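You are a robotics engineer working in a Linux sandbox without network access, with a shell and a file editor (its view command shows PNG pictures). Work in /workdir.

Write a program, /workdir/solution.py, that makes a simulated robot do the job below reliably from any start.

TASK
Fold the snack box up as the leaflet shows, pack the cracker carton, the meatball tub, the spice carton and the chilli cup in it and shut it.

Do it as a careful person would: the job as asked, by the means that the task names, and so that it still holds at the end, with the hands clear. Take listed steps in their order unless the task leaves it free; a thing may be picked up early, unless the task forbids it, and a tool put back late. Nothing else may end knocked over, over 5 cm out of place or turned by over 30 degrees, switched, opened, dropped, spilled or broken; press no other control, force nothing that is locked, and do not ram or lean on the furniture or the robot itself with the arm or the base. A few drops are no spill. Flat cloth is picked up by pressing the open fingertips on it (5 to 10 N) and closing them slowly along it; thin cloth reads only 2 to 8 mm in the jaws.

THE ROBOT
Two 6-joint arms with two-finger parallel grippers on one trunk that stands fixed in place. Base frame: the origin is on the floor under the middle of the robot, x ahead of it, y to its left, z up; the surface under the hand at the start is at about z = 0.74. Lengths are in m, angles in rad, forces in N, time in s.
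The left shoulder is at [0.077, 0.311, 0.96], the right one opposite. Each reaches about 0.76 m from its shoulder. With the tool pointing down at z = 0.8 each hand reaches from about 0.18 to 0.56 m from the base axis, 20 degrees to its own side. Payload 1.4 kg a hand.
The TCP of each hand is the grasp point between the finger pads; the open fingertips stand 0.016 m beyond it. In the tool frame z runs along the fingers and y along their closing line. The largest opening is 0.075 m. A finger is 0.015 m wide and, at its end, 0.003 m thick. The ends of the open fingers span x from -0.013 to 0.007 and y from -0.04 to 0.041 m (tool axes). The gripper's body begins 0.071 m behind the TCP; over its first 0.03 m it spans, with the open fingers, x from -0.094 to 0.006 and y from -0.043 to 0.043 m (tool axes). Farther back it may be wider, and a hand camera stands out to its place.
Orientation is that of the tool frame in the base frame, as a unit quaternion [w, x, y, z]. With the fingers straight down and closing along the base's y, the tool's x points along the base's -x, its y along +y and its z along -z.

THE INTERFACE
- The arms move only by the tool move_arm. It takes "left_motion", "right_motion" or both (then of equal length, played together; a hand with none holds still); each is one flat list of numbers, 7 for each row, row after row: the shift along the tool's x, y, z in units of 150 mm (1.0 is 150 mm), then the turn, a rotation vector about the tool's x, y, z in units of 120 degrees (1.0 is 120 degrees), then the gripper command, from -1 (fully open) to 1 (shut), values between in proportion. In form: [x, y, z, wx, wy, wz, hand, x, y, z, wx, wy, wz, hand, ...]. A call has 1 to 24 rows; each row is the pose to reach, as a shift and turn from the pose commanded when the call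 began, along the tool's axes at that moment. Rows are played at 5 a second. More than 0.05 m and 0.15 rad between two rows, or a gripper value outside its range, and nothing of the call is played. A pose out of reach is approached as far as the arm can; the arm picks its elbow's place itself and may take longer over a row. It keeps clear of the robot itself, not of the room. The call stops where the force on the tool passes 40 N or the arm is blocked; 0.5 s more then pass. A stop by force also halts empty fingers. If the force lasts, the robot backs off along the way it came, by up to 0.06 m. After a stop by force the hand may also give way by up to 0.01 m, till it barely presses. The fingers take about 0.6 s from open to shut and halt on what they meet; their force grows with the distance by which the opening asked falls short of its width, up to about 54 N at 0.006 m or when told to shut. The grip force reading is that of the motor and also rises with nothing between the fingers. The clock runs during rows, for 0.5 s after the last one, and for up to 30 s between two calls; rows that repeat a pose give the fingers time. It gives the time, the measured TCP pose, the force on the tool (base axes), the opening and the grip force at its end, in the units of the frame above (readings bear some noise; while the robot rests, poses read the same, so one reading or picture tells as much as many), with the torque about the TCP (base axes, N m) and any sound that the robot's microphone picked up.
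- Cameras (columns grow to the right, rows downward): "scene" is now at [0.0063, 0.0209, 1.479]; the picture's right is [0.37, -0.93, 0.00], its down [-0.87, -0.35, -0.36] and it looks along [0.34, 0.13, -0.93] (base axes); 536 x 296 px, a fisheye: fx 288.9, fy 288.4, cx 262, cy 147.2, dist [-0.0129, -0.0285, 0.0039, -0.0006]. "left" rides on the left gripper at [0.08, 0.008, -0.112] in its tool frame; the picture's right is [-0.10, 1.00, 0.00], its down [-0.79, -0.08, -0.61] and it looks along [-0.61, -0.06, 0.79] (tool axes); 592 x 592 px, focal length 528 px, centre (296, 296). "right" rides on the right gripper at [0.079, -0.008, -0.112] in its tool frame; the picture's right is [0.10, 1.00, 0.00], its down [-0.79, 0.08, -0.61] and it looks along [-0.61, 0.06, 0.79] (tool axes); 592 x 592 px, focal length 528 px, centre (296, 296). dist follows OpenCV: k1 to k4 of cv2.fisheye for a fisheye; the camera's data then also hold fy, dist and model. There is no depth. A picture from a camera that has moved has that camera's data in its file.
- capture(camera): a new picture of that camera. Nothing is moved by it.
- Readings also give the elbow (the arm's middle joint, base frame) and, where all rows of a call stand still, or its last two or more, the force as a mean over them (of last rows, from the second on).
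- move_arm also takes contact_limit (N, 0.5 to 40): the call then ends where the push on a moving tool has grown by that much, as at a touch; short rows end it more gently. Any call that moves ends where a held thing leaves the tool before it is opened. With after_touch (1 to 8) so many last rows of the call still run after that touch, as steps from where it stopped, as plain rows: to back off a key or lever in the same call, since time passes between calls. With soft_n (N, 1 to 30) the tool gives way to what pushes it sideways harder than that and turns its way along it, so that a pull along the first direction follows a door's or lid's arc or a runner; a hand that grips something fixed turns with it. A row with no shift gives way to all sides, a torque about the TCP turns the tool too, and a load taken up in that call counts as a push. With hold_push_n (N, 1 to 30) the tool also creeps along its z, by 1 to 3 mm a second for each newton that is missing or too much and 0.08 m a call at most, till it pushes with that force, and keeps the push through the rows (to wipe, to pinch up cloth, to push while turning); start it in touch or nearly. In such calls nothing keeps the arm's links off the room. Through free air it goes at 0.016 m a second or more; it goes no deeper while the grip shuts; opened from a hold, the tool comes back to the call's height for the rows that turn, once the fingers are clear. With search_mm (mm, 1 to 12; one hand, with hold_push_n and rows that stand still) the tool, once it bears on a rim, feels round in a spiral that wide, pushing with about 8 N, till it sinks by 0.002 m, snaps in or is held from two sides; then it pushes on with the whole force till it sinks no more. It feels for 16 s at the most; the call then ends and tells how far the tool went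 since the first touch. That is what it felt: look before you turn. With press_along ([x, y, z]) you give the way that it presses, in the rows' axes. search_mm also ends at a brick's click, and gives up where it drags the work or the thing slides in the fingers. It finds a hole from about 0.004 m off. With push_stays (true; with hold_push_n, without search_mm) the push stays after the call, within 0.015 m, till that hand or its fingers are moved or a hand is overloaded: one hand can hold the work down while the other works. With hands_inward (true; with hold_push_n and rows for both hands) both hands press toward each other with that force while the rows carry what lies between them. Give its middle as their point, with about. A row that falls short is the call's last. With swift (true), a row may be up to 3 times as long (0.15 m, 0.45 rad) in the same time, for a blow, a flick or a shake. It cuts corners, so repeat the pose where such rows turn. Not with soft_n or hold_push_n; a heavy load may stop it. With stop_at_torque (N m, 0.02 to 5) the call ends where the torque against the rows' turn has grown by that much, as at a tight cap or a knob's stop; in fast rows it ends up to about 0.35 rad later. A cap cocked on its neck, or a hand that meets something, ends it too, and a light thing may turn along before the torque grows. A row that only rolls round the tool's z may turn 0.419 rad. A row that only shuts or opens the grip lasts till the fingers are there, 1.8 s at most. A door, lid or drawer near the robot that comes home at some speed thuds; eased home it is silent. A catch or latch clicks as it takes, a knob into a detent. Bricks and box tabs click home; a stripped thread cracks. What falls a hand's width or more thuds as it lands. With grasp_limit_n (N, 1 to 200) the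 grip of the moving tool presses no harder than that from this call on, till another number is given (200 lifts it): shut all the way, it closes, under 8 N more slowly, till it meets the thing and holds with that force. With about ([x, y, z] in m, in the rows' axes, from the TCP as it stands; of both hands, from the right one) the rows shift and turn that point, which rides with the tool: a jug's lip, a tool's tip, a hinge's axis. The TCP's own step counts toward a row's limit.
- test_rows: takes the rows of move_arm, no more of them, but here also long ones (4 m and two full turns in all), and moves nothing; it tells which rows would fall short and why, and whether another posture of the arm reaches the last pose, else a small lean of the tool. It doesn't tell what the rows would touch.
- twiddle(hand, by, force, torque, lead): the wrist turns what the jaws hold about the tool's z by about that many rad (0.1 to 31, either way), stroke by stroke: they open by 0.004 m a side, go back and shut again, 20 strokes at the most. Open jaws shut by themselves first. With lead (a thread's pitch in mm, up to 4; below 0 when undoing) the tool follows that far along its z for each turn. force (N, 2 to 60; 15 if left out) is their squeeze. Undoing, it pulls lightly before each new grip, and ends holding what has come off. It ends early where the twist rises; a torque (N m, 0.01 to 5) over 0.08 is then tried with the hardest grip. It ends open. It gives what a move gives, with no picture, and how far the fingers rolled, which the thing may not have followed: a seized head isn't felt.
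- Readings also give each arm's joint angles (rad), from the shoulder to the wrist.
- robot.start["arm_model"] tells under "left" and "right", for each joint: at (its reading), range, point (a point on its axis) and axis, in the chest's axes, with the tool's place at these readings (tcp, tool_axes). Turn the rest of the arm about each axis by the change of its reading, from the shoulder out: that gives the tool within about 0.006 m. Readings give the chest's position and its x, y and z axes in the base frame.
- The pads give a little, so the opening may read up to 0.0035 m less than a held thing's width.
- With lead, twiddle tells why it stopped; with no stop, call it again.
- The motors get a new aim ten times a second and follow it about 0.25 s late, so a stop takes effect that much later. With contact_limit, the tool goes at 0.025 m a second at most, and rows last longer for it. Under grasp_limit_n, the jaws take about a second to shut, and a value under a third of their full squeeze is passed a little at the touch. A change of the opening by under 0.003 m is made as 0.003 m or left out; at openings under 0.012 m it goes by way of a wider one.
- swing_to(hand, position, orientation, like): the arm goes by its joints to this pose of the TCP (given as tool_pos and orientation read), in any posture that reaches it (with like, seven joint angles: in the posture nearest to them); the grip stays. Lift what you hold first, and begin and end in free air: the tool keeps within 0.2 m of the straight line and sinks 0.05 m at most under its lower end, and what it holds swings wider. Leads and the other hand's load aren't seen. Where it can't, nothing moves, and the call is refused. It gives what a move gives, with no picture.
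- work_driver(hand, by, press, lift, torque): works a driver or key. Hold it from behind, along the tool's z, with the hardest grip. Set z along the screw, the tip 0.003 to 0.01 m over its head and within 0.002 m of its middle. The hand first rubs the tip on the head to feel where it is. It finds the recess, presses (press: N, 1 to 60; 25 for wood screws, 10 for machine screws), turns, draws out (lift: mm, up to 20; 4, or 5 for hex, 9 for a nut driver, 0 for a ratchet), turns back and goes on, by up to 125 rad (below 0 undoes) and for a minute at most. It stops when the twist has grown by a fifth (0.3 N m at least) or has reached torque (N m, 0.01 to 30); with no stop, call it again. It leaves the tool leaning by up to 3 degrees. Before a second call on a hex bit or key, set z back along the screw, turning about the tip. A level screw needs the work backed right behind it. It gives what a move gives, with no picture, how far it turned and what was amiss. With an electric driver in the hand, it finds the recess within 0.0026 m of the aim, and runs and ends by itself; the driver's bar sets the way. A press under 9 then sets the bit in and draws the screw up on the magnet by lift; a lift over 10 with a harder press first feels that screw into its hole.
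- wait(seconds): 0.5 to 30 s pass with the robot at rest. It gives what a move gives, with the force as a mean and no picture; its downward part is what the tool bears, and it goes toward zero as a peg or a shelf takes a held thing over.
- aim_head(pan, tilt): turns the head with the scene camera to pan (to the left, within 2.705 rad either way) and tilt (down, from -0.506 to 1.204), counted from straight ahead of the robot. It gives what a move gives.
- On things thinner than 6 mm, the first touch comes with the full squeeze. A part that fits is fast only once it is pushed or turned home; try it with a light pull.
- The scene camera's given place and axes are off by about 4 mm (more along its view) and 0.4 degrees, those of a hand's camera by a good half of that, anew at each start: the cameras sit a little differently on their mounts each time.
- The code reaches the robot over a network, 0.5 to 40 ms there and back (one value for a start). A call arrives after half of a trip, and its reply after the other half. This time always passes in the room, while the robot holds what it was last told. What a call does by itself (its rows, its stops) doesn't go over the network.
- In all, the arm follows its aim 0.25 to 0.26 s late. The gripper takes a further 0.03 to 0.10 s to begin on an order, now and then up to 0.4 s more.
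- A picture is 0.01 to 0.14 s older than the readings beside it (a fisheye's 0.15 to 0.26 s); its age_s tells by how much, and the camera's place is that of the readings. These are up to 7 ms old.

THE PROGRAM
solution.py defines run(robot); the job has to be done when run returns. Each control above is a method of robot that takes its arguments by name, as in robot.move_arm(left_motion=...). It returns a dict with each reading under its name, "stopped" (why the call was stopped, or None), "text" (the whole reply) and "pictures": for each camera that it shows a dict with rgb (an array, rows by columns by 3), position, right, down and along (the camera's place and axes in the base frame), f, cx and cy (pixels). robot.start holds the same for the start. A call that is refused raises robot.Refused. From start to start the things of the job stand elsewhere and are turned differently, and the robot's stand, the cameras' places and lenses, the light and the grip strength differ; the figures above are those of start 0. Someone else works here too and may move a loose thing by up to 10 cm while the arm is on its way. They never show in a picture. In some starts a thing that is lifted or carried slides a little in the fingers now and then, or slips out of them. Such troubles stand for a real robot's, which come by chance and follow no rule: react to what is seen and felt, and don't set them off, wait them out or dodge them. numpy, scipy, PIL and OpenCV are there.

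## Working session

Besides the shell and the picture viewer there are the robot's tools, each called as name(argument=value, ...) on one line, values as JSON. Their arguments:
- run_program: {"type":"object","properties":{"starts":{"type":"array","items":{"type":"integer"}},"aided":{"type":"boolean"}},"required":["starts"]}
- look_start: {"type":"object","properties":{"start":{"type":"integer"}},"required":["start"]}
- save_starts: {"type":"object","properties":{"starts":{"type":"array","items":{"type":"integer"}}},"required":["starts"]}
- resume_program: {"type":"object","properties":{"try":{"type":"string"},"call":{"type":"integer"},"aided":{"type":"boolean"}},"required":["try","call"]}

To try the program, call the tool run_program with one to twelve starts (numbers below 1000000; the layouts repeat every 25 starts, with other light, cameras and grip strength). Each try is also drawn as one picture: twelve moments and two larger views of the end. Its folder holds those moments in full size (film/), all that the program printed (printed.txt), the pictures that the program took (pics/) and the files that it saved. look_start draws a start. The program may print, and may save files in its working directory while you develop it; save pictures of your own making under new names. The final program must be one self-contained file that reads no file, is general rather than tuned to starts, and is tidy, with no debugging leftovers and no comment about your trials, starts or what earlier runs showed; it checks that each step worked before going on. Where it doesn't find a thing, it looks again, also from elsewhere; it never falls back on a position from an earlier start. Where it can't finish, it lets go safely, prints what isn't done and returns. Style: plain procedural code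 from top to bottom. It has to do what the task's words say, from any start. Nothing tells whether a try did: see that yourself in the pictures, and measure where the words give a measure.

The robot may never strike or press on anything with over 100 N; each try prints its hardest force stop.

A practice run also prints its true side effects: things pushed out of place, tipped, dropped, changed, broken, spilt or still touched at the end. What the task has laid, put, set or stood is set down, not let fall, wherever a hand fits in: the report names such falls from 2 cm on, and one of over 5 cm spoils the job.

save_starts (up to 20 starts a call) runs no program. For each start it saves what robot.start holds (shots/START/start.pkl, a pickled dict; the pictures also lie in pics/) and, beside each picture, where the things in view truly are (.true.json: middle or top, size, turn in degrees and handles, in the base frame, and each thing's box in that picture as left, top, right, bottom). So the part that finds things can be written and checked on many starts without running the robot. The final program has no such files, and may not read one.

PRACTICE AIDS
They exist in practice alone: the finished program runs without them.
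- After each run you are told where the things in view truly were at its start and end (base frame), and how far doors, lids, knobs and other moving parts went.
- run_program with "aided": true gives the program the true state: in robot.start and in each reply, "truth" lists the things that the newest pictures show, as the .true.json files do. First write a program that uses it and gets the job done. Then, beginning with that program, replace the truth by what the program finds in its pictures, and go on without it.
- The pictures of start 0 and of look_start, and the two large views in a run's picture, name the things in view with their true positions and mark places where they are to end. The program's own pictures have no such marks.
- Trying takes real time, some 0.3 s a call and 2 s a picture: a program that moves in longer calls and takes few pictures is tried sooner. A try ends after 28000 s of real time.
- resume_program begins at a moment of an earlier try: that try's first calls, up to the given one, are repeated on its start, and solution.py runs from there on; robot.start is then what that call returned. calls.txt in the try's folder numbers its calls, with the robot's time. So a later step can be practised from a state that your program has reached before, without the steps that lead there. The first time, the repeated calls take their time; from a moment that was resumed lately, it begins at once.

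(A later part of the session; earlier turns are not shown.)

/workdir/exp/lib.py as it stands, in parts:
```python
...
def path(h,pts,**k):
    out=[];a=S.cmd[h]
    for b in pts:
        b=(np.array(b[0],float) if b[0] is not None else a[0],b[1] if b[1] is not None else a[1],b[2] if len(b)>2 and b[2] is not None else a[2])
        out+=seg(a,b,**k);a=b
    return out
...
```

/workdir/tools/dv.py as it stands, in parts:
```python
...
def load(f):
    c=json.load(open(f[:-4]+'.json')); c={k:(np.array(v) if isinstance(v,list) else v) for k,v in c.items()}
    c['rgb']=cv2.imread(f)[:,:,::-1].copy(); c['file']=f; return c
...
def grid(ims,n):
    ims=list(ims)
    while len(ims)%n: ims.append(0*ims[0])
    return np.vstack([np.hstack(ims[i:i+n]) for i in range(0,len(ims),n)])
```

```bash
cd /workdir; for f in h1 h3 i2 i3 h6 i4 i5 i8 i9 j1 j2 j3; do echo "#### $f"; sed '/^import sys/d; /^from /d; /except Exception/d; /finally: finish/d' exp/$f.py; done
```

```text
#### h1
def tool(s,a): return lean(90-90*s,-a,90-90*s)
def hook(h,s,y=-104,top=50):
    o=s; i=-s; w=66
    g=at([s*145,y,22],tool(s,-4),w,o); swing(h,dict(g,tip=g['tip']+40*Z))
    move(h,[g],rest=2,grasp_limit_n=7.5)
    move(h,[at([s*145,y,1],tool(s,-4),w,o),at([s*145,y,0],tool(s,-4),w,o,(0,0,-3))],step=7); rep(h,'down',o)
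    z=to_box(read_tip(h,o))[2]
    work({h:[at([s*135,y,z],tool(s,-4),w,o,(0,0,-2))]},firm=4); rep(h,'in',o)
    p=to_box(read_tip(h,o)); p[2]=z
    way=[at(p,tool(s,-4),w,o,(0,0,-3),w)]+[at(p+[-s*(w-2.5*k),0,2],tool(s,a),w-2.5*k,i,(0,0,-F),w) for k,(a,F) in enumerate(((-3.5,2),(-2.7,5),(-1.9,9),(-1,12),(0,12),(1,12),(1,12),(1,12),(1,12),(1,12)))]
    play({h:way+way[-1:]*3}); rep(h,'shut',i)
    if read_width(h)<41: raise Exception('missed')
    p=to_box(read_tip(h,o)); p[2]=z+2
    move(h,[at(p-[s*43,0,2],tool(s,1),43,i,(0,0,-9),43)],step=4,rest=2,grasp_limit_n=22); rep(h,'hook',i)
    for k in range(3):
        if read_width(h)>43.5: move(h,[S['aim'][h]],rest=2); rep(h,'hook',i)
    if not 41<read_width(h)<44: raise Exception('no hook')
    p=to_box(read_tip(h,i)); p[2]=z+1
    move(h,[at(p,tool(s,6),43,i,(0,0,-12),43)],turn=3); rep(h,6,i)
    for a in(12,25,40,top):
        move(h,[at(p+Z*a/12,tool(s,a),43,i,(0,0,-8 if a<20 else -2),43)],turn=4); rep(h,a,i)
    p=to_box(read_tip(h,i))
    move(h,[at(p+Z,tool(s,top),43,i,0*Z,43)],rest=1); rep(h,'light',i)
    move(h,[at(p+2*Z,tool(s,top),48,i),at(p+[-s*3,0,6],tool(s,top),50,i),at(p+[-s*12,0,25],tool(s,top),50,i),at(p+[-s*12,0,55],tool(s,10),50,i)],step=10); print('rest',angles()); truth()
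    return True
def squeeze(h,s,y=0,Fd=16,top=46):
    i=-s; name='far side' if s>0 else 'near side'; th=np.radians(S['angles'][name]); L=49; e=L*np.cos(th); u=min(25,70-e); x=91.5-u
    move(h,[at([s*x,y,60],tool(s,0),75,i)],rest=1,grasp_limit_n=30)
    move(h,[at([s*x,y,5],tool(s,0),75,i),at([s*x,y,2],tool(s,0),75,i,(0,0,-Fd))],step=10); rep(h,'in',i)
    p=to_box(read_tip(h,i)); p[2]=2; w=75
    while S['reply'][h+'_grasp_force']<3 and w>60:
        w-=3.1; move(h,[at(p,tool(s,0),w,i,(0,0,-Fd))],rest=1); rep(h,'touch',i)
    u=read_width(h)-e+0.5
    def width(a):
        a=np.radians(a); return u*np.cos(a)+L*np.sqrt(1-min(1,np.sin(th)+u/L*np.sin(a))**2)-1.5
    for a in(14,24,32,39,top):
        move(h,[at(p,tool(s,a),width(a),i,(0,0,-Fd))],turn=4); rep(h,a,i)
    p=to_box(read_tip(h,i)); p[2]=3
    for w in(35,20,2):
        move(h,[at(p,tool(s,top),w,i,(0,0,-7),4)],step=5,rest=1); rep(h,'shut',i); p=to_box(read_tip(h,i)); p[2]=3
    move(h,[at(p,tool(s,-8),2,i,(0,0,-1),10)]); rep(h,'back',i)
    move(h,[at(p,tool(s,-8),20,0)],rest=1); move(h,[at(p+[s*10,0,65],tool(s,-5),30,0)]); print('rest',angles()); truth()
def run(robot):
    start(robot,('053',47)); h='right'
    try:
        squeeze(h,1); mark('up')
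        if S['angles']['far side']>60: carry(h,1,vec(420,-235,740),0,0)
        if hook(h,-1): mark('hooked'); squeeze(h,-1); mark('up')
#### h3
HOLD={1:((-50,65),lean(120,42,-90)),-1:((45,55),lean(108,42,-90))}
def hook2(h,s,y=-104,top=50):
    o=s; i=-s; w=66
    g=at([s*145,y,22],tool(s,-4),w,o); swing(h,dict(g,tip=g['tip']+40*Z))
    hold('left',*HOLD[s]); rep('left','hold')
    move(h,[g],rest=2,grasp_limit_n=7.5)
    move(h,[at([s*145,y,1],tool(s,-4),w,o),at([s*145,y,0],tool(s,-4),w,o,(0,0,-3))],step=7); rep(h,'down',o)
    z=to_box(read_tip(h,o))[2]
    work({h:[at([s*138,y,z],tool(s,-4),w,o,(-2*s,0,-2))]},firm=3,close=3); rep(h,'in',o)
    p=to_box(read_tip(h,o)); p[2]=z
    way=[at(p,tool(s,-4),w,o,(0,0,-3),w)]+[at(p+[-s*(w-2.5*k),0,2],tool(s,a),w-2.5*k,i,(0,0,-F),w) for k,(a,F) in enumerate(((-3.5,2),(-2.7,5),(-1.9,9),(-1,12),(0,12),(1,12),(1,12),(1,12),(1,12),(1,12)))]
    play({h:way+way[-1:]*3}); rep(h,'shut',i)
    if read_width(h)<41: raise Exception('missed')
    p=to_box(read_tip(h,o)); p[2]=z+2
    move(h,[at(p-[s*43,0,2],tool(s,1),43,i,(0,0,-9),43)],step=4,rest=2,grasp_limit_n=22); rep(h,'hook',i)
    for k in range(3):
        if read_width(h)>43.5: move(h,[S['aim'][h]],rest=2); rep(h,'hook',i)
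    if not 41<read_width(h)<44: raise Exception('no hook')
    p=to_box(read_tip(h,i)); p[2]=z+1
    move(h,[at(p,tool(s,6),43,i,(0,0,-12),43)],turn=3); rep(h,6,i)
    for a in(12,25,40,top):
        move(h,[at(p+Z*a/12,tool(s,a),43,i,(0,0,-8 if a<20 else -2),43)],turn=4); rep(h,a,i)
    p=to_box(read_tip(h,i))
    move(h,[at(p+Z,tool(s,top),43,i,0*Z,43)],rest=1); rep(h,'light',i)
    up=-tool(s,top)[:,2]
    move(h,[at(p+2*up,tool(s,top),48,i),at(p+10*up,tool(s,top-3),50,i),at(p+20*up+8*Z,tool(s,top-12),50,i),at(p+20*up+45*Z,tool(s,10),50,i)],step=10); print('rest',angles()); truth()
    return True
def run(robot):
    start(robot,('055',85)); h='right'
    try:
        hook2(h,-1); mark('hooked')
        sweep(h,'near side',30,180); park('left'); truth('scene'); mark('near up')
#### i2
import h3
h3.HOLD.update({-1:((0,95),lean(112,33,0)),1:((40,95),lean(120,25,0))})
def raise_side(h,s,y=-55,a0=68,deep=15,F=16,top=132,holder=False):
    name='far side' if s>0 else 'near side'; phi=S['angles'][name]; a0=max(a0,phi)
    T=lambda a:tool(s,a-90); up=lambda a:-T(a)[:,2]
    edge=lambda p:on_panel(name,(s*140.4,y,0),{name:p})
    W=lambda p:deep*np.tan(np.radians(a0-p))+2/np.cos(np.radians(a0-p))
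    g=lambda p,w,sq=0,out=0,lift=0,f=0:at(edge(p)-(deep-lift)*up(a0)+out*s*T(a0)[:,1],T(a0),w,s,(0,0,-f),sq)
    swing(h,g(phi,45,0,8,45))
    if holder: hold('left',*h3.HOLD[s])
    move(h,[g(phi,45,0,8,25),g(phi,45,0,8),g(phi,W(phi)+8,0,1)],step=10,rest=1,grasp_limit_n=50); rep(h,'set',s)
    if a0>phi:
        for ps in np.array_split(np.linspace(phi,a0,9),3):
            play({h:[g(p,W(p),3,f=1.5) for p in ps]},persist=2); rep(h,'%.0f'%ps[-1],s)
    P=lambda a,w=2,sq=5,f=(0,0,-2),t=None:at(on_panel(name,(s*(140.4-deep),y,0),{name:a}),T(t or a),w,s,f,sq)
    move(h,[P(a0)],rest=1); rep(h,'shut',s)
    move(h,[P(a) for a in np.linspace(a0,top,7)[1:]]); rep(h,'top',s)
    push=lambda n,d:n*vec(-s*np.sin(np.radians(d)),0,-np.cos(np.radians(d)))
    move(h,[P(top,2,5,push(7,30)),P(top+2,22,0,push(10,30))]); rep(h,'open',s)
    move(h,[P(top+5,25,0,push(11,27),105)]); rep(h,'upright',s)
    move(h,[P(146,25,0,push(F,20),100)],rest=1); rep(h,'press',s)
    move(h,[P(135,25,0,push(5,25),100),P(115,30,0,(0,0,0),95),P(85,35,0,(0,0,0),90)],step=8); rep(h,'back',s)
    move(h,[at([s*108,y,70],T(90),35,s)]); print('rest',angles())
def run(robot):
    start(robot,('066',104)); h='right'
    try:
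        raise_side(h,-1,top=128); park('left'); truth('scene'); mark('near up')
        carry(h,-1,vec(372,-235,740),0,180); mark('carried')
        raise_side(h,1,holder=True); park('left'); truth('scene'); mark('far up')
#### i3
def ear(end,t,top=152,holder=True):
    h='right'; s=ENDS[end]; name=f"{end} {'front' if t>0 else 'back'} ear"; side=end+' side'; now=S['angles'][side]
    G=lambda a,w=2,sq=4,sd=88,u=122:pinching(name,(s*u,t*123),facing(-s*X,-t*Z),{side:sd,name:a},w,sq)
    a0=max(0,S['angles'][name])
    swing(h,G(a0,30,0,now,158))
    if holder: hold('left',*EARHOLD[name]); rep('left','hold')
    move(h,[G(a0,30,0,now,155),G(a0,30,0,now)],step=20)
    move(h,[G(a0,2,4,now)],rest=2,grasp_limit_n=35); rep(h,'pinch')
    for a in(45,90,130,top):
        move(h,[G(b) for b in np.linspace(a0,a,6)[1:]],turn=8); rep(h,a); a0=a
    move(h,[G(b) for b in np.linspace(a0,88,8)[1:]],turn=8); rep(h,'back')
    move(h,[G(88,20,0),G(88,20,0),G(88,20,0,86,160)],step=20)
    if holder: park('left')
    truth('scene'); print('rest',angles())
def run(robot):
    start(robot,('067',148)); h='right'
    try:
        ear('far',1); mark('ear'); ear('near',1); mark('ears'); cap('right')
#### h6
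def wallgrip(s,y,ly,closing,a,w=2,sq=4,F=(0,0,0),z=25,up=0):
    R=rot(Y,s*(90-a))@tilted(0,ly,closing); p=on_panel('far side' if s>0 else 'near side',(s*(90.5+z),y,1),{('far side' if s>0 else 'near side'):a})
    return at(p+up*Z,R,w,0,F,sq)
def iw(fw,wt,w_,ly,w,u=172,x=0,lx=-30,F=0,off=1):
    ch={'front wall':fw,'wall top':wt,'inner wall':w_}
    p=on_panel('inner wall',(x,u,-off),ch); n=on_panel('inner wall',(x,u,1-off),ch)-p
    return at(p,tilted(lx,ly,90),w,-1,F*n)
def fw(a,ly,r=42,x=0,lx=-30):
    return at(on_panel('front wall',(x,81.5+r,-3),{'front wall':a}),tilted(lx,ly,90),0)
def run(robot):
    start(robot,('059',174)); h='right'; l='left'
    try:
        G=lambda a,**k:wallgrip(1,-50,-22,0,a,**k)
        move(h,[G(70,F=(0,0,-14))],step=10); rep(h,'down')
        def go(P,**k):
            m=both(l,steps(S['aim'][l],P,14,8),close=4,**k); cap('left')
            if m>14: raise Exception('stuck')
        T=lambda y,z,ly:at([0,y,z],tilted(-30,ly,90),0)
        go([T(164,18,42),T(151,35,42)]); go([T(131,55,40)]); go([T(113,68,36)]); go([T(95,74,33)]); go([T(75,76,30)]); mark('fw')
        move(h,[G(88,F=(0,0,-14))],step=10); rep(h,'up')
        for P in ([(90,35,25,25,0,168)],[(90,55,35,20,15,168)],[(90,75,42,15,30,168)],[(90,90,50,8,40,170)],[(90,90,70,0,30,172)],[(90,90,90,0,25,172)]):
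            go([iw(*p,off=3) for p in P],firm=8)
        mark('rolled'); cap('scene')
#### i4
h='right'; l='left'
G=lambda a,**k:wallgrip(1,-50,-22,0,a,**k)
def fw_up():
    a=S['angles']['far side']
    swing(h,G(a,w=30,sq=0,up=45)); move(h,[G(a,w=30,sq=0,up=40),G(a,w=30,sq=0)])
    move(h,[G(a)],rest=3,grasp_limit_n=40); rep(h,'pinch')
    g=G(a); piv=from_box([0,-324,0]); T=rot(rot(Z,S['box'][1])@X,4.5)
    move(h,[dict(g,tip=piv+T@(g['tip']-piv)+6*Z,axes=T@g['axes'])],step=10); rep(h,'lifted')
    R=tilted(-30,42,90)
    swing(l,at([0,215,60],R,0)); move(l,[at([0,205,15],R,0),at([0,200,3],R,0),at([0,168,3],R,0)],step=10); rep(l,'under')
    move(h,[g,G(86,F=(0,0,-14))],step=10); rep(h,'down'); mark('under')
    def go(P,**k):
        m=both(l,steps(S['aim'][l],P,14,8),close=4,**k)
        if m>14: raise Exception('stuck')
    T=lambda y,z,ly:at([0,y,z],tilted(-30,ly,90),0)
    go([T(164,18,42),T(151,35,42)]); go([T(131,55,40)]); go([T(113,68,36)]); go([T(95,74,33)]); go([T(75,76,30)]); cap('left'); mark('fw')
def sig(s,ly,w,F,u=172):
    wt=min(90,0.85*s); return iw(90,wt,s-wt,ly,w,u,F=F,off=1.5)
def roll():
    move(h,[G(89,F=(0,0,-16))],step=10); rep(h,'up')
    move(l,[sig(15,28,0,2,174)]); rep(l,'',-1)
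    for P in ([(28,28,5,3),(45,22,25,3)],[(60,16,45,5),(75,10,55,5)],[(90,5,55,6)],[(105,0,50,4)],[(118,0,47,5)]):
        m=shove(l,[sig(*p) for p in P],most=12); cap('left'); print(angles())
        if m>14: raise Exception('stuck')
    mark('118')
    R=tilted(-30,0,90)
    for z,w,F in((28,36,6),(22,27,4),(17,18,3),(15,9,2)):
        move(l,[at([0,83,z],R,w,1,(0,0,-F))],step=5,rest=1,grasp_limit_n=40); cap('left'); rep(l,w,1)
    move(l,[at([0,83,15],R,9,1,(0,0,-2),9)],rest=3); cap('left'); rep(l,w,1)
    mark('rolled')
    move(l,[at([0,92,15],R,30,1)],rest=2); rep(l,'open',1); move(l,[at([0,92,80],R,30,1)]); cap('left'); print(angles()); 
    move(h,[G(88,w=30,sq=0)],rest=2); move(h,[G(88,w=30,sq=0,up=50)]); truth('scene'); print(angles()); mark('free')
def run(robot):
    start(robot,('068',179))
    try: fw_up(); roll()
#### i5
def roll():
    move(h,[G(89,F=(0,0,-16))],step=10); rep(h,'up')
    move(l,[sig(15,28,0,2,174)]); rep(l,'',-1)
    for P in ([(28,28,5,3),(45,22,25,3)],[(60,16,45,5),(75,10,55,5)],[(90,5,55,6)],[(105,0,50,4)]):
        m=shove(l,[sig(*p,u=174) for p in P],most=12)
        if m>14: raise Exception('stuck')
    mark('105')
    R=tilted(-30,0,90)
    for z,w in((36,44),(28,39),(22,35),(17,30)):
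        shove(l,[at([0,83-w,z],R,w,-1,(0,0,-6))],most=15,close=2); cap('left'); print(angles())
    for w in(22,15,9):
        move(l,[at([0,83,16],R,w,1,(0,0,-3))],step=5,rest=1,grasp_limit_n=40,persist=1); cap('left'); rep(l,w,1)
    move(l,[at([0,83,15],R,9,1,(0,0,-2),9)],rest=3); cap('left'); rep(l,w,1)
    mark('rolled')
    move(l,[at([0,92,15],R,30,1)],rest=2); rep(l,'open',1); move(l,[at([0,92,80],R,30,1)]); cap('left'); print(angles()); 
    move(h,[G(88,w=30,sq=0)],rest=2); move(h,[G(88,w=30,sq=0,up=50)]); truth('scene'); print(angles()); mark('free')
def run(robot):
    start(robot,('069',206))
    try: roll()
#### i8
def fine(): print('   ',{k:v for k,v in true_angles().items() if k in('FW','WT','IW')})
def run(robot):
    start(robot,('071',261))
    try:
        R=tilted(-30,0,90)
        move(l,[at([0,78,75],R,30)],rest=1); move(l,[at([0,78,20],R,30)]); move(l,[at([0,78,20],R,15)],rest=1); cap('left'); rep(l); mark('around')
        for N in(7,12,18,25):
            move(l,[at([0,78,20],R,9,0,(0,0,-2),9)],rest=5,grasp_limit_n=N); rep(l,N); fine()
        for F in(5,10):
            move(l,[at([0,78,20],R,9,0,(0,0,-F),9)],rest=1); rep(l,F); fine()
        move(l,[at([0,78,20],R,9,0,(0,0,-2),9)],rest=1)
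        for N in(12,6,2):
            move(l,[at([0,78,20],R,9,0,(0,0,-2),9)],rest=3,grasp_limit_n=N); rep(l,N); fine()
        move(l,[at([0,78,20],R,20)],rest=2); rep(l); fine()
        cap('left'); move(l,[at([0,78,75],R,30)]); truth('scene'); mark('pressed')
#### i9
def run(robot):
    start(robot,('073',279))
    try:
        R=tilted(-20,10,90)
        move(l,[at([0,75,75],R,0)],rest=2); move(l,[at([0,75,55],R,0)],step=6); cap('left'); rep(l,'over')
        for F in(2,5,8,12,16,20):
            move(l,[at([0,75,52],R,0,0,(0,0,-F))]); rep(l,F); fine()
        cap('left'); lift_off(l,30); cap('left'); fine(); truth('scene'); mark('pressed')
#### j1
def turn_panel(name,point,axes,top,chg={},back=None,out=36,hold=None,N=35):
    G=lambda a,w=2,sq=4,c=chg,o=0:pinching(name,vec(*point)-o*axes[:2,2],axes,{**c,name:a},w,sq)
    a0=max(0,S['angles'][name])
    swing(h,G(a0,30,0,{},out+15)); 
    if hold: hold()
    move(h,[G(a0,30,0,{},out),G(a0,30,0,{})],step=20)
    move(h,[G(a0,2,4,{})],rest=2,grasp_limit_n=N); rep(h,'pinch')
    for a in np.linspace(a0,top,4)[1:]:
        move(h,[G(b) for b in np.linspace(a0,a,6)[1:]],turn=8); rep(h,'%.0f'%a); a0=a
    back=back or 0.5*top+8
    move(h,[G(b) for b in np.linspace(a0,back,8)[1:]],turn=8); rep(h,'back')
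    move(h,[G(back,25,0),G(back,25,0),G(back,25,0,chg,out)],step=20)
def wt_hold():
    R=tilted(-15,35,90); swing(l,at([0,77,110],R,0)); press(l,(0,76),R,12,height=53); rep(l,'hold')
def back_ears():
    for end,s in ENDS.items():
        turn_panel(end+' back ear',(s*122,-121),facing(-s*X,Z),150,hold=wt_hold if s>0 else None); cap(h); print('rest',angles())
        move(h,[dict(S['aim'][h],tip=S['aim'][h]['tip']+20*Z)])
    park(l); truth('scene'); mark('back ears')
L=lambda **k:wallgrip(-1,45,40,0,89,z=32,**k)
def bw_up(s=1,first=40,top=90):
    g=wallgrip(s,-45,first,0,89,z=27,w=25,sq=0); swing(h,dict(g,tip=g['tip']-60*g['axes'][:,2])); move(h,[g])
    g=wallgrip(s,-45,first,0,89,z=27); move(h,[g],rest=3,grasp_limit_n=55); rep(h,'pinch')
    piv=from_box([0,-81.5,1]); ax=rot(Z,S['box'][1])@X
    P=lambda a:dict(g,tip=piv+rot(ax,a)@(g['tip']-piv),axes=rot(ax,a)@g['axes'],force=-Z*min(5,a/12))
    for a0,a in((0,30),(30,60),(60,top)):
        move(h,[P(b) for b in np.linspace(a0,a,6)[1:]]); cap('scene'); rep(h,a)
    move(h,[P(b) for b in np.linspace(top,55,6)[1:]]+[dict(P(b),force=0*Z) for b in np.linspace(50,0,8)]); rep(h,'back')
    g=dict(g,width=25,squeeze=0); move(h,[g,g,dict(g,tip=g['tip']-60*g['axes'][:,2])]); truth('scene'); print('rest',angles()); mark('bw')
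def run(robot):
    start(robot,('074',292))
    try:
        move(h,[dict(S['aim'][h],tip=S['aim'][h]['tip']+30*Z,width=30)]); park(l)
        back_ears(); bw_up()
#### j2
def sandwich(s,t=-1,top=170,r=33):
    name=('far' if s>0 else 'near')+(' back ear' if t<0 else ' front ear'); a0=S['angles'][name]
    def G(a,extra=0,z=30,F=0):
        half=np.radians(180-a)/2; b=vec(-s*np.sin(half),-t*np.cos(half),0); c=vec(s*np.cos(half),-t*np.sin(half),0)
        d=r*np.cos(half)**0.5-6*np.sin(half); w=2*(d+7)*np.tan(half)+2.5/np.cos(half)
        d=min(d,(68-2.5/np.cos(half))/2/np.tan(half)-7); w=2*(d+7)*np.tan(half)+2.5/np.cos(half)
        return at(vec(s*91.5,t*78.2,z)+d*b,facing(-Z,c),min(74,w+extra),0,F*b)
    swing(h,G(a0,8,80))
    if not S['aim'][l]['force'].any(): wt_hold()
    move(h,[G(a0,8,75)],rest=2,grasp_limit_n=40); move(h,[G(a0,8)]); rep(h,'in')
    for a1 in(100,125,150,top):
        play({h:[G(a,0,30,2 if a<115 else 0) for a in np.linspace(a0,a1,5)[1:]]},persist=2); rep(h,a1); a0=a1
    play({h:[G(a) for a in(150,130,110,95)]+[G(85,8),G(85,8)]},persist=2); move(h,[G(85,8,80)]); cap(h); print('rest',angles())
def bw_up(s=1,first=40,top=90,to=None):
    g=wallgrip(s,-45,first,0,89,z=27,w=25,sq=0); swing(h,dict(g,tip=g['tip']-60*g['axes'][:,2])); move(h,[g])
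    g=wallgrip(s,-45,first,0,89,z=27); move(h,[g],rest=3,grasp_limit_n=55); rep(h,'pinch')
    piv=from_box([0,-81.5,1]); ax=rot(Z,S['box'][1])@X
    P=lambda a:dict(g,tip=piv+rot(ax,a)@(g['tip']-piv),axes=rot(ax,a)@g['axes'],force=-Z*min(5,a/12))
    for a0,a in((0,30),(30,60),(60,top)):
        move(h,[P(b) for b in np.linspace(a0,a,6)[1:]]); cap('scene'); rep(h,a)
    move(h,[P(b) for b in np.linspace(top,55,6)[1:]]+[dict(P(b),force=0*Z) for b in np.linspace(50,0,8)]); rep(h,'back')
    if to: S['box']=to; g=wallgrip(s,-45,first,0,89,z=27); move(h,[g],step=12,turn=3)
    g=dict(g,width=25,squeeze=0); move(h,[g,g,dict(g,tip=g['tip']-60*g['axes'][:,2])]); truth('scene'); print('rest',angles()); mark('bw')
def run(robot):
    start(robot,('075',321))
    try:
        sandwich(-1); sandwich(1); park(l); truth('scene'); mark('flat ears'); bw_up(first=37,to=None)
#### j3
def lid_up(psi=56,top=120):
    ax=facing(heading(90-psi),Z); A=S['angles']; b0,l0=A['back wall'],A['lid']; d=ax[:2,2]
    G=lambda b,a,w=2,sq=4,o=0,F=(0,0,0):pinching('flap',vec(0,-308)-o*d,ax,{'back wall':b,'lid':a-b},w,sq,F)
    swing(h,G(b0,b0+l0,50,0,55)); move(h,[G(b0,b0+l0,50,0,40),G(b0,b0+l0,50,0)],step=20)
    move(h,[G(b0,b0+l0)],rest=3,grasp_limit_n=40); rep(h,'pinch')
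    move(h,[G(b0+(50-b0)*t,b0+l0+(90-b0-l0)*t) for t in np.linspace(0,1,9)[1:]]); rep(h,'upright')
    move(h,[G(30,90,F=(0,0,-3)),G(10,90,F=(0,0,-6)),G(0,90,F=(0,0,-8))]); rep(h,'down'); cap('scene')
    for a in(105,top):
        move(h,[G(0,a,F=(0,-0.1*(a-97),-8.5))]); cap('scene'); rep(h,a)
    move(h,[G(0,90,F=(0,0,-6)),G(10,90,F=(0,0,-3)),G(25,88)]); rep(h,'back')
    move(h,[G(25,88,30,0),G(25,88,30,0),G(25,88,30,0,45)],step=20); truth('scene'); print('rest',angles()); mark('lid')
def run(robot):
    start(robot,('076',360))
    try: lid_up()
```

```bash
cd /workdir; cat tools/dv.py | head -50; python3 -c "
import sys; sys.path.insert(0,'tools')
from dv import *
import cv2
ims=[cv2.imread(f'shots/{i}/pics/000_scene.png') for i in (0,1,2,3,5,7,9,11,14,17,21,23)]
cv2.imwrite('tmp/a.png',grid(ims,3))"; cat shots/23/pics/000_scene.true.json | python3 -c "
import json,sys
for t in json.load(sys.stdin)['things'][:40] if 0 else json.load(open('shots/23/pics/000_scene.true.json')): print(t)" | cut -c1-260 | head -30
```

```text
import numpy as np,cv2,json,glob,pickle,sys,os
sys.path.insert(0,'/workdir/tools')
from kin import *
np.set_printoptions(precision=3,suppress=True,linewidth=200)
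def mat(q): return Rot.from_quat([q[1],q[2],q[3],q[0]]).as_matrix()
def rv(R): return Rot.from_matrix(R).as_rotvec()
def ex(v): return Rot.from_rotvec(v).as_matrix()
def load(f):
    c=json.load(open(f[:-4]+'.json')); c={k:(np.array(v) if isinstance(v,list) else v) for k,v in c.items()}
    c['rgb']=cv2.imread(f)[:,:,::-1].copy(); c['file']=f; return c
def axes(c):
    u,_,v=np.linalg.svd(np.c_[c['right'],c['down'],c['along']]); return u@v
def proj(c,P,pos=None,A=None):
    q=(np.asarray(P)-(c['position'] if pos is None else pos))@(axes(c) if A is None else A)
    if 'dist' in c:
        r=np.hypot(q[...,0],q[...,1]); t=np.arctan2(r,q[...,2]); k=c['dist']; d=t*(1+k[0]*t**2+k[1]*t**4+k[2]*t**6+k[3]*t**8)/np.maximum(r,1e-9)
        return np.stack([c['cx']+c['f']*q[...,0]*d,c['cy']+c['fy']*q[...,1]*d],-1)
    z=np.maximum(q[...,2],1e-3)
    return np.stack([c['cx']+c['f']*q[...,0]/z,c['cy']+c['f']*q[...,1]/z],-1)
def rect(c,o,B,xr,yr,res,z=0.002,pos=None,A=None):
    # picture: up=+x, left=+y
    X,Y=np.meshgrid(np.arange(xr[1],xr[0],-res),np.arange(yr[1],yr[0],-res),indexing='ij')
    P=np.stack([X,Y,0*X+z],-1)@B.T+o
    uv=(proj(c,P,pos,A)-0.5).astype(np.float32)
    return cv2.remap(c['rgb'],uv[...,0],uv[...,1],cv2.INTER_CUBIC)
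def save(im,f='/workdir/tmp/a.png'): cv2.imwrite(f,np.ascontiguousarray(im[:,:,::-1]))
def grid(ims,n):
    ims=list(ims)
    while len(ims)%n: ims.append(0*ims[0])
    return np.vstack([np.hstack(ims[i:i+n]) for i in range(0,len(ims),n)])
time_s
things
```

View /workdir/tmp/a.png

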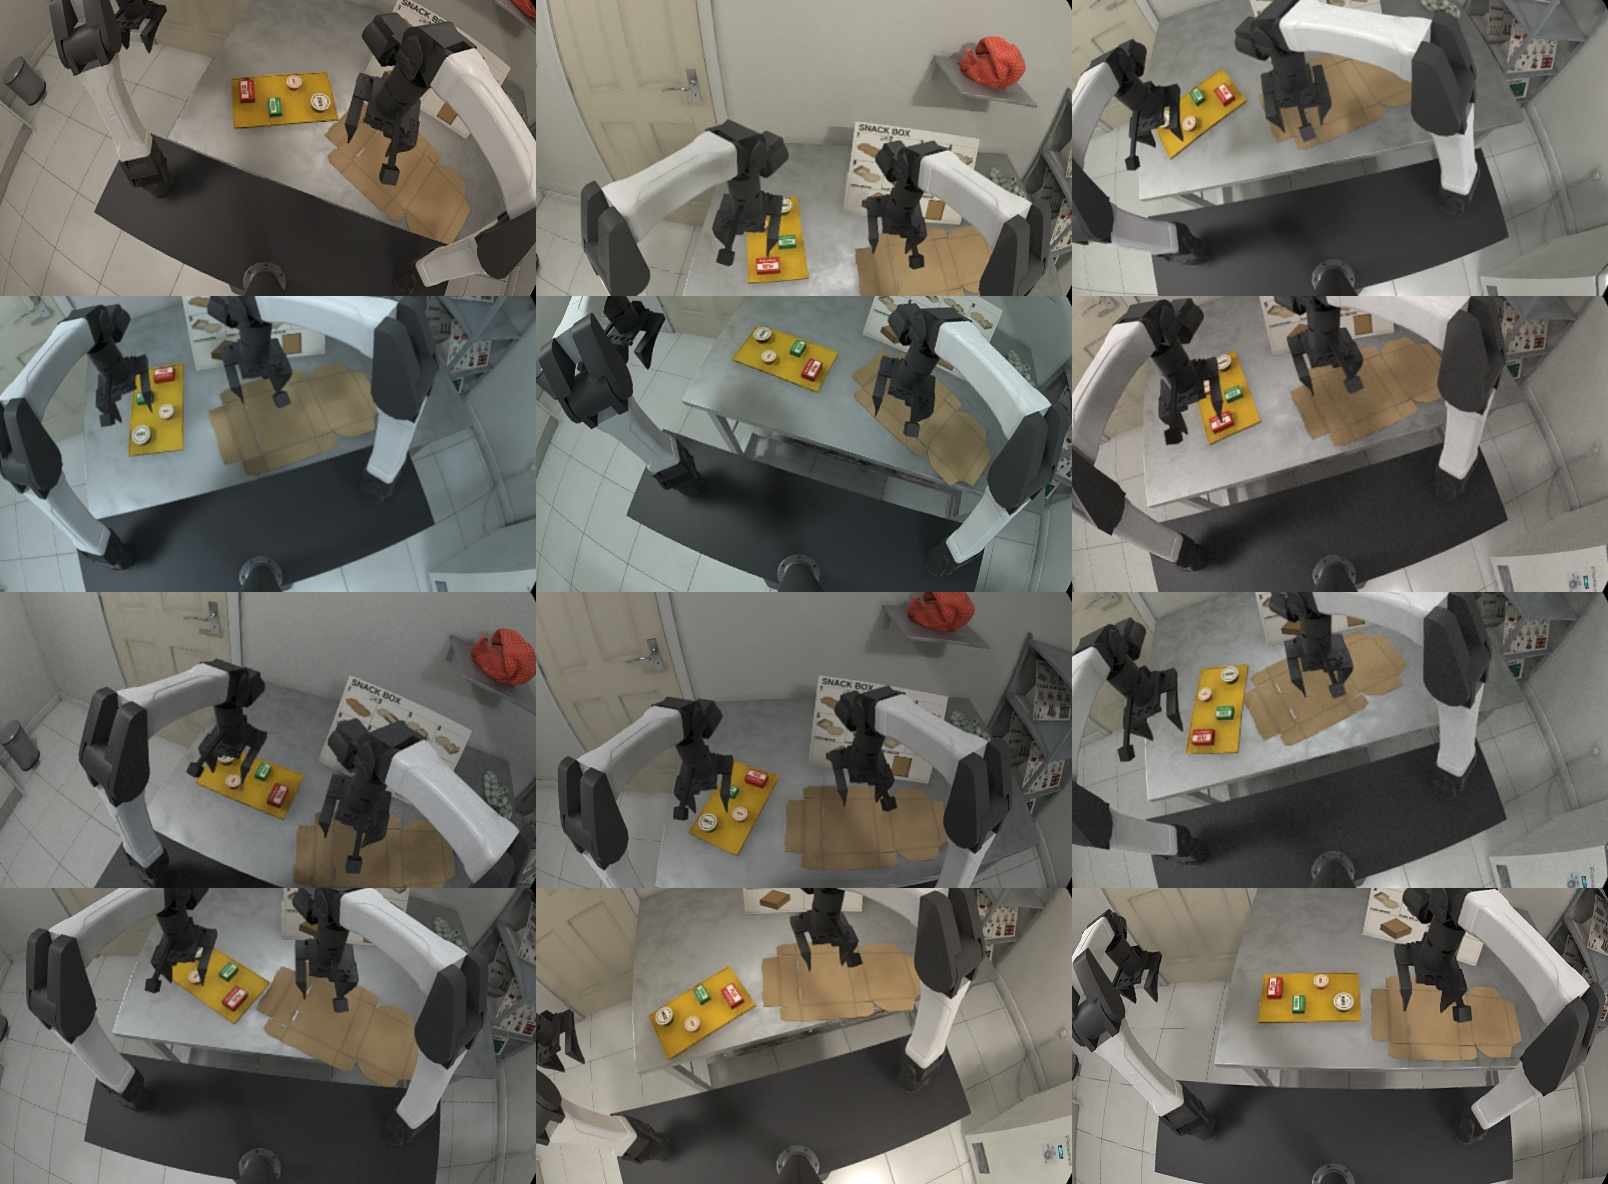

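```bash
cd /workdir; cat tools/lay2.py | head -40; python3 - <<'E'
import json
t=json.load(open('shots/23/pics/000_scene.true.json'))['things']
for x in t:
    if not x['name'].startswith('snack box ') or 'leaflet' in x['name'] or 'inside' in x['name']: print(x)
E
cat tools/dry.py
```

```text
from dv import *
ims=[]
for s in range(25):
    c=load(f'/workdir/shots/{s}/pics/000_scene.png')
    im=rect(c,np.array([0,0,0.74]),np.eye(3),(0.0,0.95),(-0.8,0.6),0.0044)
    for x in (0.2,0.4,0.6): cv2.line(im,(0,int((0.95-x)/0.0044)),(12,int((0.95-x)/0.0044)),(255,0,0))
    for y in (0.3,-0.3): cv2.circle(im,(int((0.6-y)/0.0044),int(0.89/0.0044)),3,(255,0,0)); cv2.circle(im,(int((0.6-y)/0.0044),int(0.89/0.0044)),int(0.49/0.0044),(0,255,0))
    cv2.putText(im,str(s),(3,14),0,0.5,(255,255,0),1); ims.append(im)
save(grid(ims,5))
{'name': 'snack box', 'centre': [0.412, -0.288, 0.741], 'size': [0.183, 0.163, 0.003], 'yaw': 179.0, 'tilt': 0, 'foot_top_z': [0.74, 0.743], 'box': [334, 102, 389, 158]}
{'name': 'cracker carton', 'centre': [0.489, 0.187, 0.761], 'size': [0.066, 0.044, 0.024], 'yaw': 2.0, 'tilt': 0, 'foot_top_z': [0.749, 0.773], 'box': [195, 89, 212, 112]}
{'name': 'snack box inside', 'top': [0.412, -0.289, 0.743], 'size': [0.156, 0.126], 'yaw': 179.0}
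{'name': 'meatball tub', 'centre': [0.436, -0.02, 0.762], 'size': [0.056, 0.056, 0.026], 'yaw': 2.0, 'tilt': 0, 'foot_top_z': [0.749, 0.775], 'box': [262, 105, 282, 126]}
{'name': 'spice carton', 'centre': [0.432, 0.11, 0.76], 'size': [0.052, 0.036, 0.022], 'yaw': 2.0, 'tilt': 0, 'foot_top_z': [0.749, 0.771], 'box': [219, 107, 234, 126]}
{'name': 'chilli cup', 'centre': [0.509, 0.048, 0.761], 'size': [0.044, 0.044, 0.024], 'yaw': 2.0, 'tilt': 0, 'foot_top_z': [0.749, 0.773], 'box': [242, 86, 257, 102]}
{'name': 'goods board', 'centre': [0.468, 0.081, 0.746], 'size': [0.17, 0.3, 0.012], 'yaw': 2.0, 'tilt': 0, 'foot_top_z': [0.74, 0.752], 'box': [186, 84, 290, 135]}
"""kinematic dry run of solution.py with the guard model"""
import sys,os,re,runpy,pickle,traceback,glob
sys.path[:0]=['/workdir/tools','/workdir/exp']
from kin import *
from guard import armgap,bodygap
def mat(q): return Rot.from_quat([q[1],q[2],q[3],q[0]]).as_matrix()
def quat(R): q=Rot.from_matrix(R).as_quat(); return [q[3],*q[:3]]
rv=lambda R:Rot.from_matrix(R).as_rotvec(); ex=lambda v:Rot.from_rotvec(v).as_matrix()
src=open('/workdir/solution.py').read(); m=re.search(r"start\(robot,\('(\w+)',(\d+)\)",src)
class R:
    class Refused(Exception): pass
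    def __init__(s):
        if m:
            st,r,t=pickle.load(open(glob.glob(f'/workdir/runs/{m[1]}*')[0]+'/marks.pkl','rb'))[int(m[2])]; s.n=int(m[2]); s.t=list(t.values())
            s.c={h:(st['sent'][h][0]/1000,st['sent'][h][1],st['aim'][h]['width']/1000) for h in('left','right')}
        else:
            r=pickle.load(open('/workdir/shots/4/start.pkl','rb')); s.n=0; s.t=list(pickle.load(open('/workdir/runs/025_start4/log.pkl','rb'))[-1]['alltruth'].values())
            s.c={h:(np.array(r[h+'_tool_pos']),mat(r[h+'_orientation']),.075) for h in('left','right')}
        s.start=s.rep(); s.n-=1
    def rep(s):
        r=dict(stopped=None,text='',truth=s.t,pictures={},time_s=0); s.n+=1
        for h,(p,M,g) in s.c.items(): r.update({h+'_tool_pos':p,h+'_orientation':quat(M),h+'_gripper_width':max(g,0),h+'_grasp_force':0,h+'_wrist_force':[0,0,0]})
        return r
    def check(s,hs):
        for h in hs:
            q=ik(h,*s.c[h][:2])
            if q is None or margin(h,*s.c[h][:2])<0 or q[2]<0.3: return f'{h} unreachable {s.c[h][0].round(3)} q={q if q is None else q.round(2)}'
            if bodygap(h,*s.c[h])<4: return f'{h} body {bodygap(h,*s.c[h]):.0f}'
        if armgap(s.c['left'],s.c['right'])<4: return f"arms {armgap(s.c['left'],s.c['right']):.0f}"
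    def warn(s,w):
        if w: print('call',s.n+1,[f'{f.name}:{f.lineno}' for f in traceback.extract_stack() if f.filename.endswith('solution.py') or ('/src/' in f.filename and 'a_arm' not in f.filename)],w,file=sys.stderr)
    def move_arm(s,**k):
        hs=[h for h in s.c if h+'_motion' in k]; c0=dict(s.c); W=[]
        for i in range(len(k[hs[0]+'_motion'])//7):
            for h in hs:
                r=np.array(k[h+'_motion'][7*i:7*i+7]); p,M,_=c0[h]; new=(p+M@r[:3]*0.15,M@ex(r[3:6]*np.radians(120)),(1-r[6])*0.0375)
                w=rv(s.c[h][1].T@new[1]); f=3 if k.get('swift') else 1
                if np.linalg.norm(new[0]-s.c[h][0])>0.05*f or np.linalg.norm(w)>0.15*f: W.append(f'row {i} too long')
                s.c[h]=new
            try: w=s.check(hs)
            except TypeError: w='other unreachable'
            if w: W.append(f'row {i} {w}')
        s.warn(W and (W[0]+' .. '+W[-1] if len(W)>1 else W[0])); return s.rep()
    def swing_to(s,hand,position,orientation,**k):
        s.c[hand]=(np.array(position),mat(orientation),s.c[hand][2]); s.warn(s.check([hand])); return s.rep()
    def __getattr__(s,a): return lambda **k: s.rep()
os.makedirs('/workdir/tmp/dry',exist_ok=True); os.chdir('/workdir/tmp/dry')
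runpy.run_path('/workdir/solution.py')['run'](R())
```

```bash
cd /workdir; python3 - <<'E'
import json,glob,numpy as np,pickle
for s in range(25):
    T={}
    for f in glob.glob(f'shots/{s}/pics/*.true.json'):
        for x in json.load(open(f))['things']: T[x['name']]=x
    b=T.get('snack box'); L=T.get('snack box leaflet'); B=T.get('goods board')
    o=f"{s:2d} box "+(f"{b['centre'][0]*1000:.0f} {b['centre'][1]*1000:.0f} {(b['yaw'])%360-180:.0f}" if b else '?')
    if L:
        a=np.radians(L['yaw']+90); n=np.array([np.cos(a),np.sin(a)]); t=np.array([-n[1],n[0]]); c=np.array(L['centre'][:2])*1000-n*96.5
        o+=f" | leaf {L['size']} yaw {L['yaw']+90:.0f} ends {(c+210*t).round()} {(c-210*t).round()}"
    if B:
        a=np.radians(B['yaw']); R=np.array([[np.cos(a),-np.sin(a)],[np.sin(a),np.cos(a)]]); C=np.array(B['centre'][:2])*1000+np.array([[85,150],[85,-150],[-85,150],[-85,-150]])@R.T; C=C[np.argsort(C[:,1])]
        o+=f" | board {C[0].round()} {C[1].round()}"
    o+=' | '+' '.join(f"{np.hypot(T[n]['centre'][0]*1000-60,T[n]['centre'][1]*1000-300):.0f}" if n in T else '?' for n in('cracker carton','meatball tub','spice carton','chilli cup'))
    print(o.replace('[0.42, 0.193, 0.265] ','').replace('.',''))
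E
cd tools; python3 lay2.py
```

```text
 0 box 380 -217 -23 | board [429 -39] [581  38] | 356 477 367 465
 1 box 396 -327 5 | board [363  -2] [657  55] | 375 577 471 483
 2 box 458 -87 12 | board [489 149] [641 226] | 471 441 482 386
 3 box 348 -163 3 | board [621  71] [325 118] | 551 340 470 415
 4 box 392 -187 0 | board [407   2] [269 102] | 346 458 414 362
 5 box 527 -183 -29 | 477 534 526 451
 6 box 338 -75 20 | board [375 108] [545 123] | 409 385 349 434
 7 box 420 -213 9 | board [401  83] [698 125] | 385 597 478 511
 8 box 458 -253 10 | board [641  -8] [359  94] | 397 603 473 537
 9 box 341 -143 15 | board [544  96] [374 102] | 406 445 446 365
10 box 435 -170 -5 | 629 416 540 505
11 box 398 -169 -4 | board [585  32] [311 154] | 545 351 478 404
12 box 384 -107 -3 | 326 540 419 457
13 box 393 -144 26 | 321 503 414 405
14 box 461 -65 14 | board [607  98] [316 171] | 328 529 399 469
15 box 413 -307 -23 | 519 447 513 413
16 box 370 -137 -7 | board [310  79] [608 116] | 513 301 422 393
17 box 393 -135 -20 | board [466  37] [318 122] | 375 487 444 392
18 box 496 -228 -13 | 471 680 567 590
19 box 282 -237 -16 | leaf yaw 9 ends [540 -96] [ 606 -511] | 383 583 480 489
20 box 371 -254 3 | 431 450 463 377
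21 box 438 -221 -11 | 452 375 443 343
22 box 485 -117 -13 | 457 622 545 523
23 box 412 -288 -1 | board [388 -72] [558 -66] | 444 494 418 515
24 box 420 -139 12 | board [285  99] [584 115] | 278 491 371 409
```

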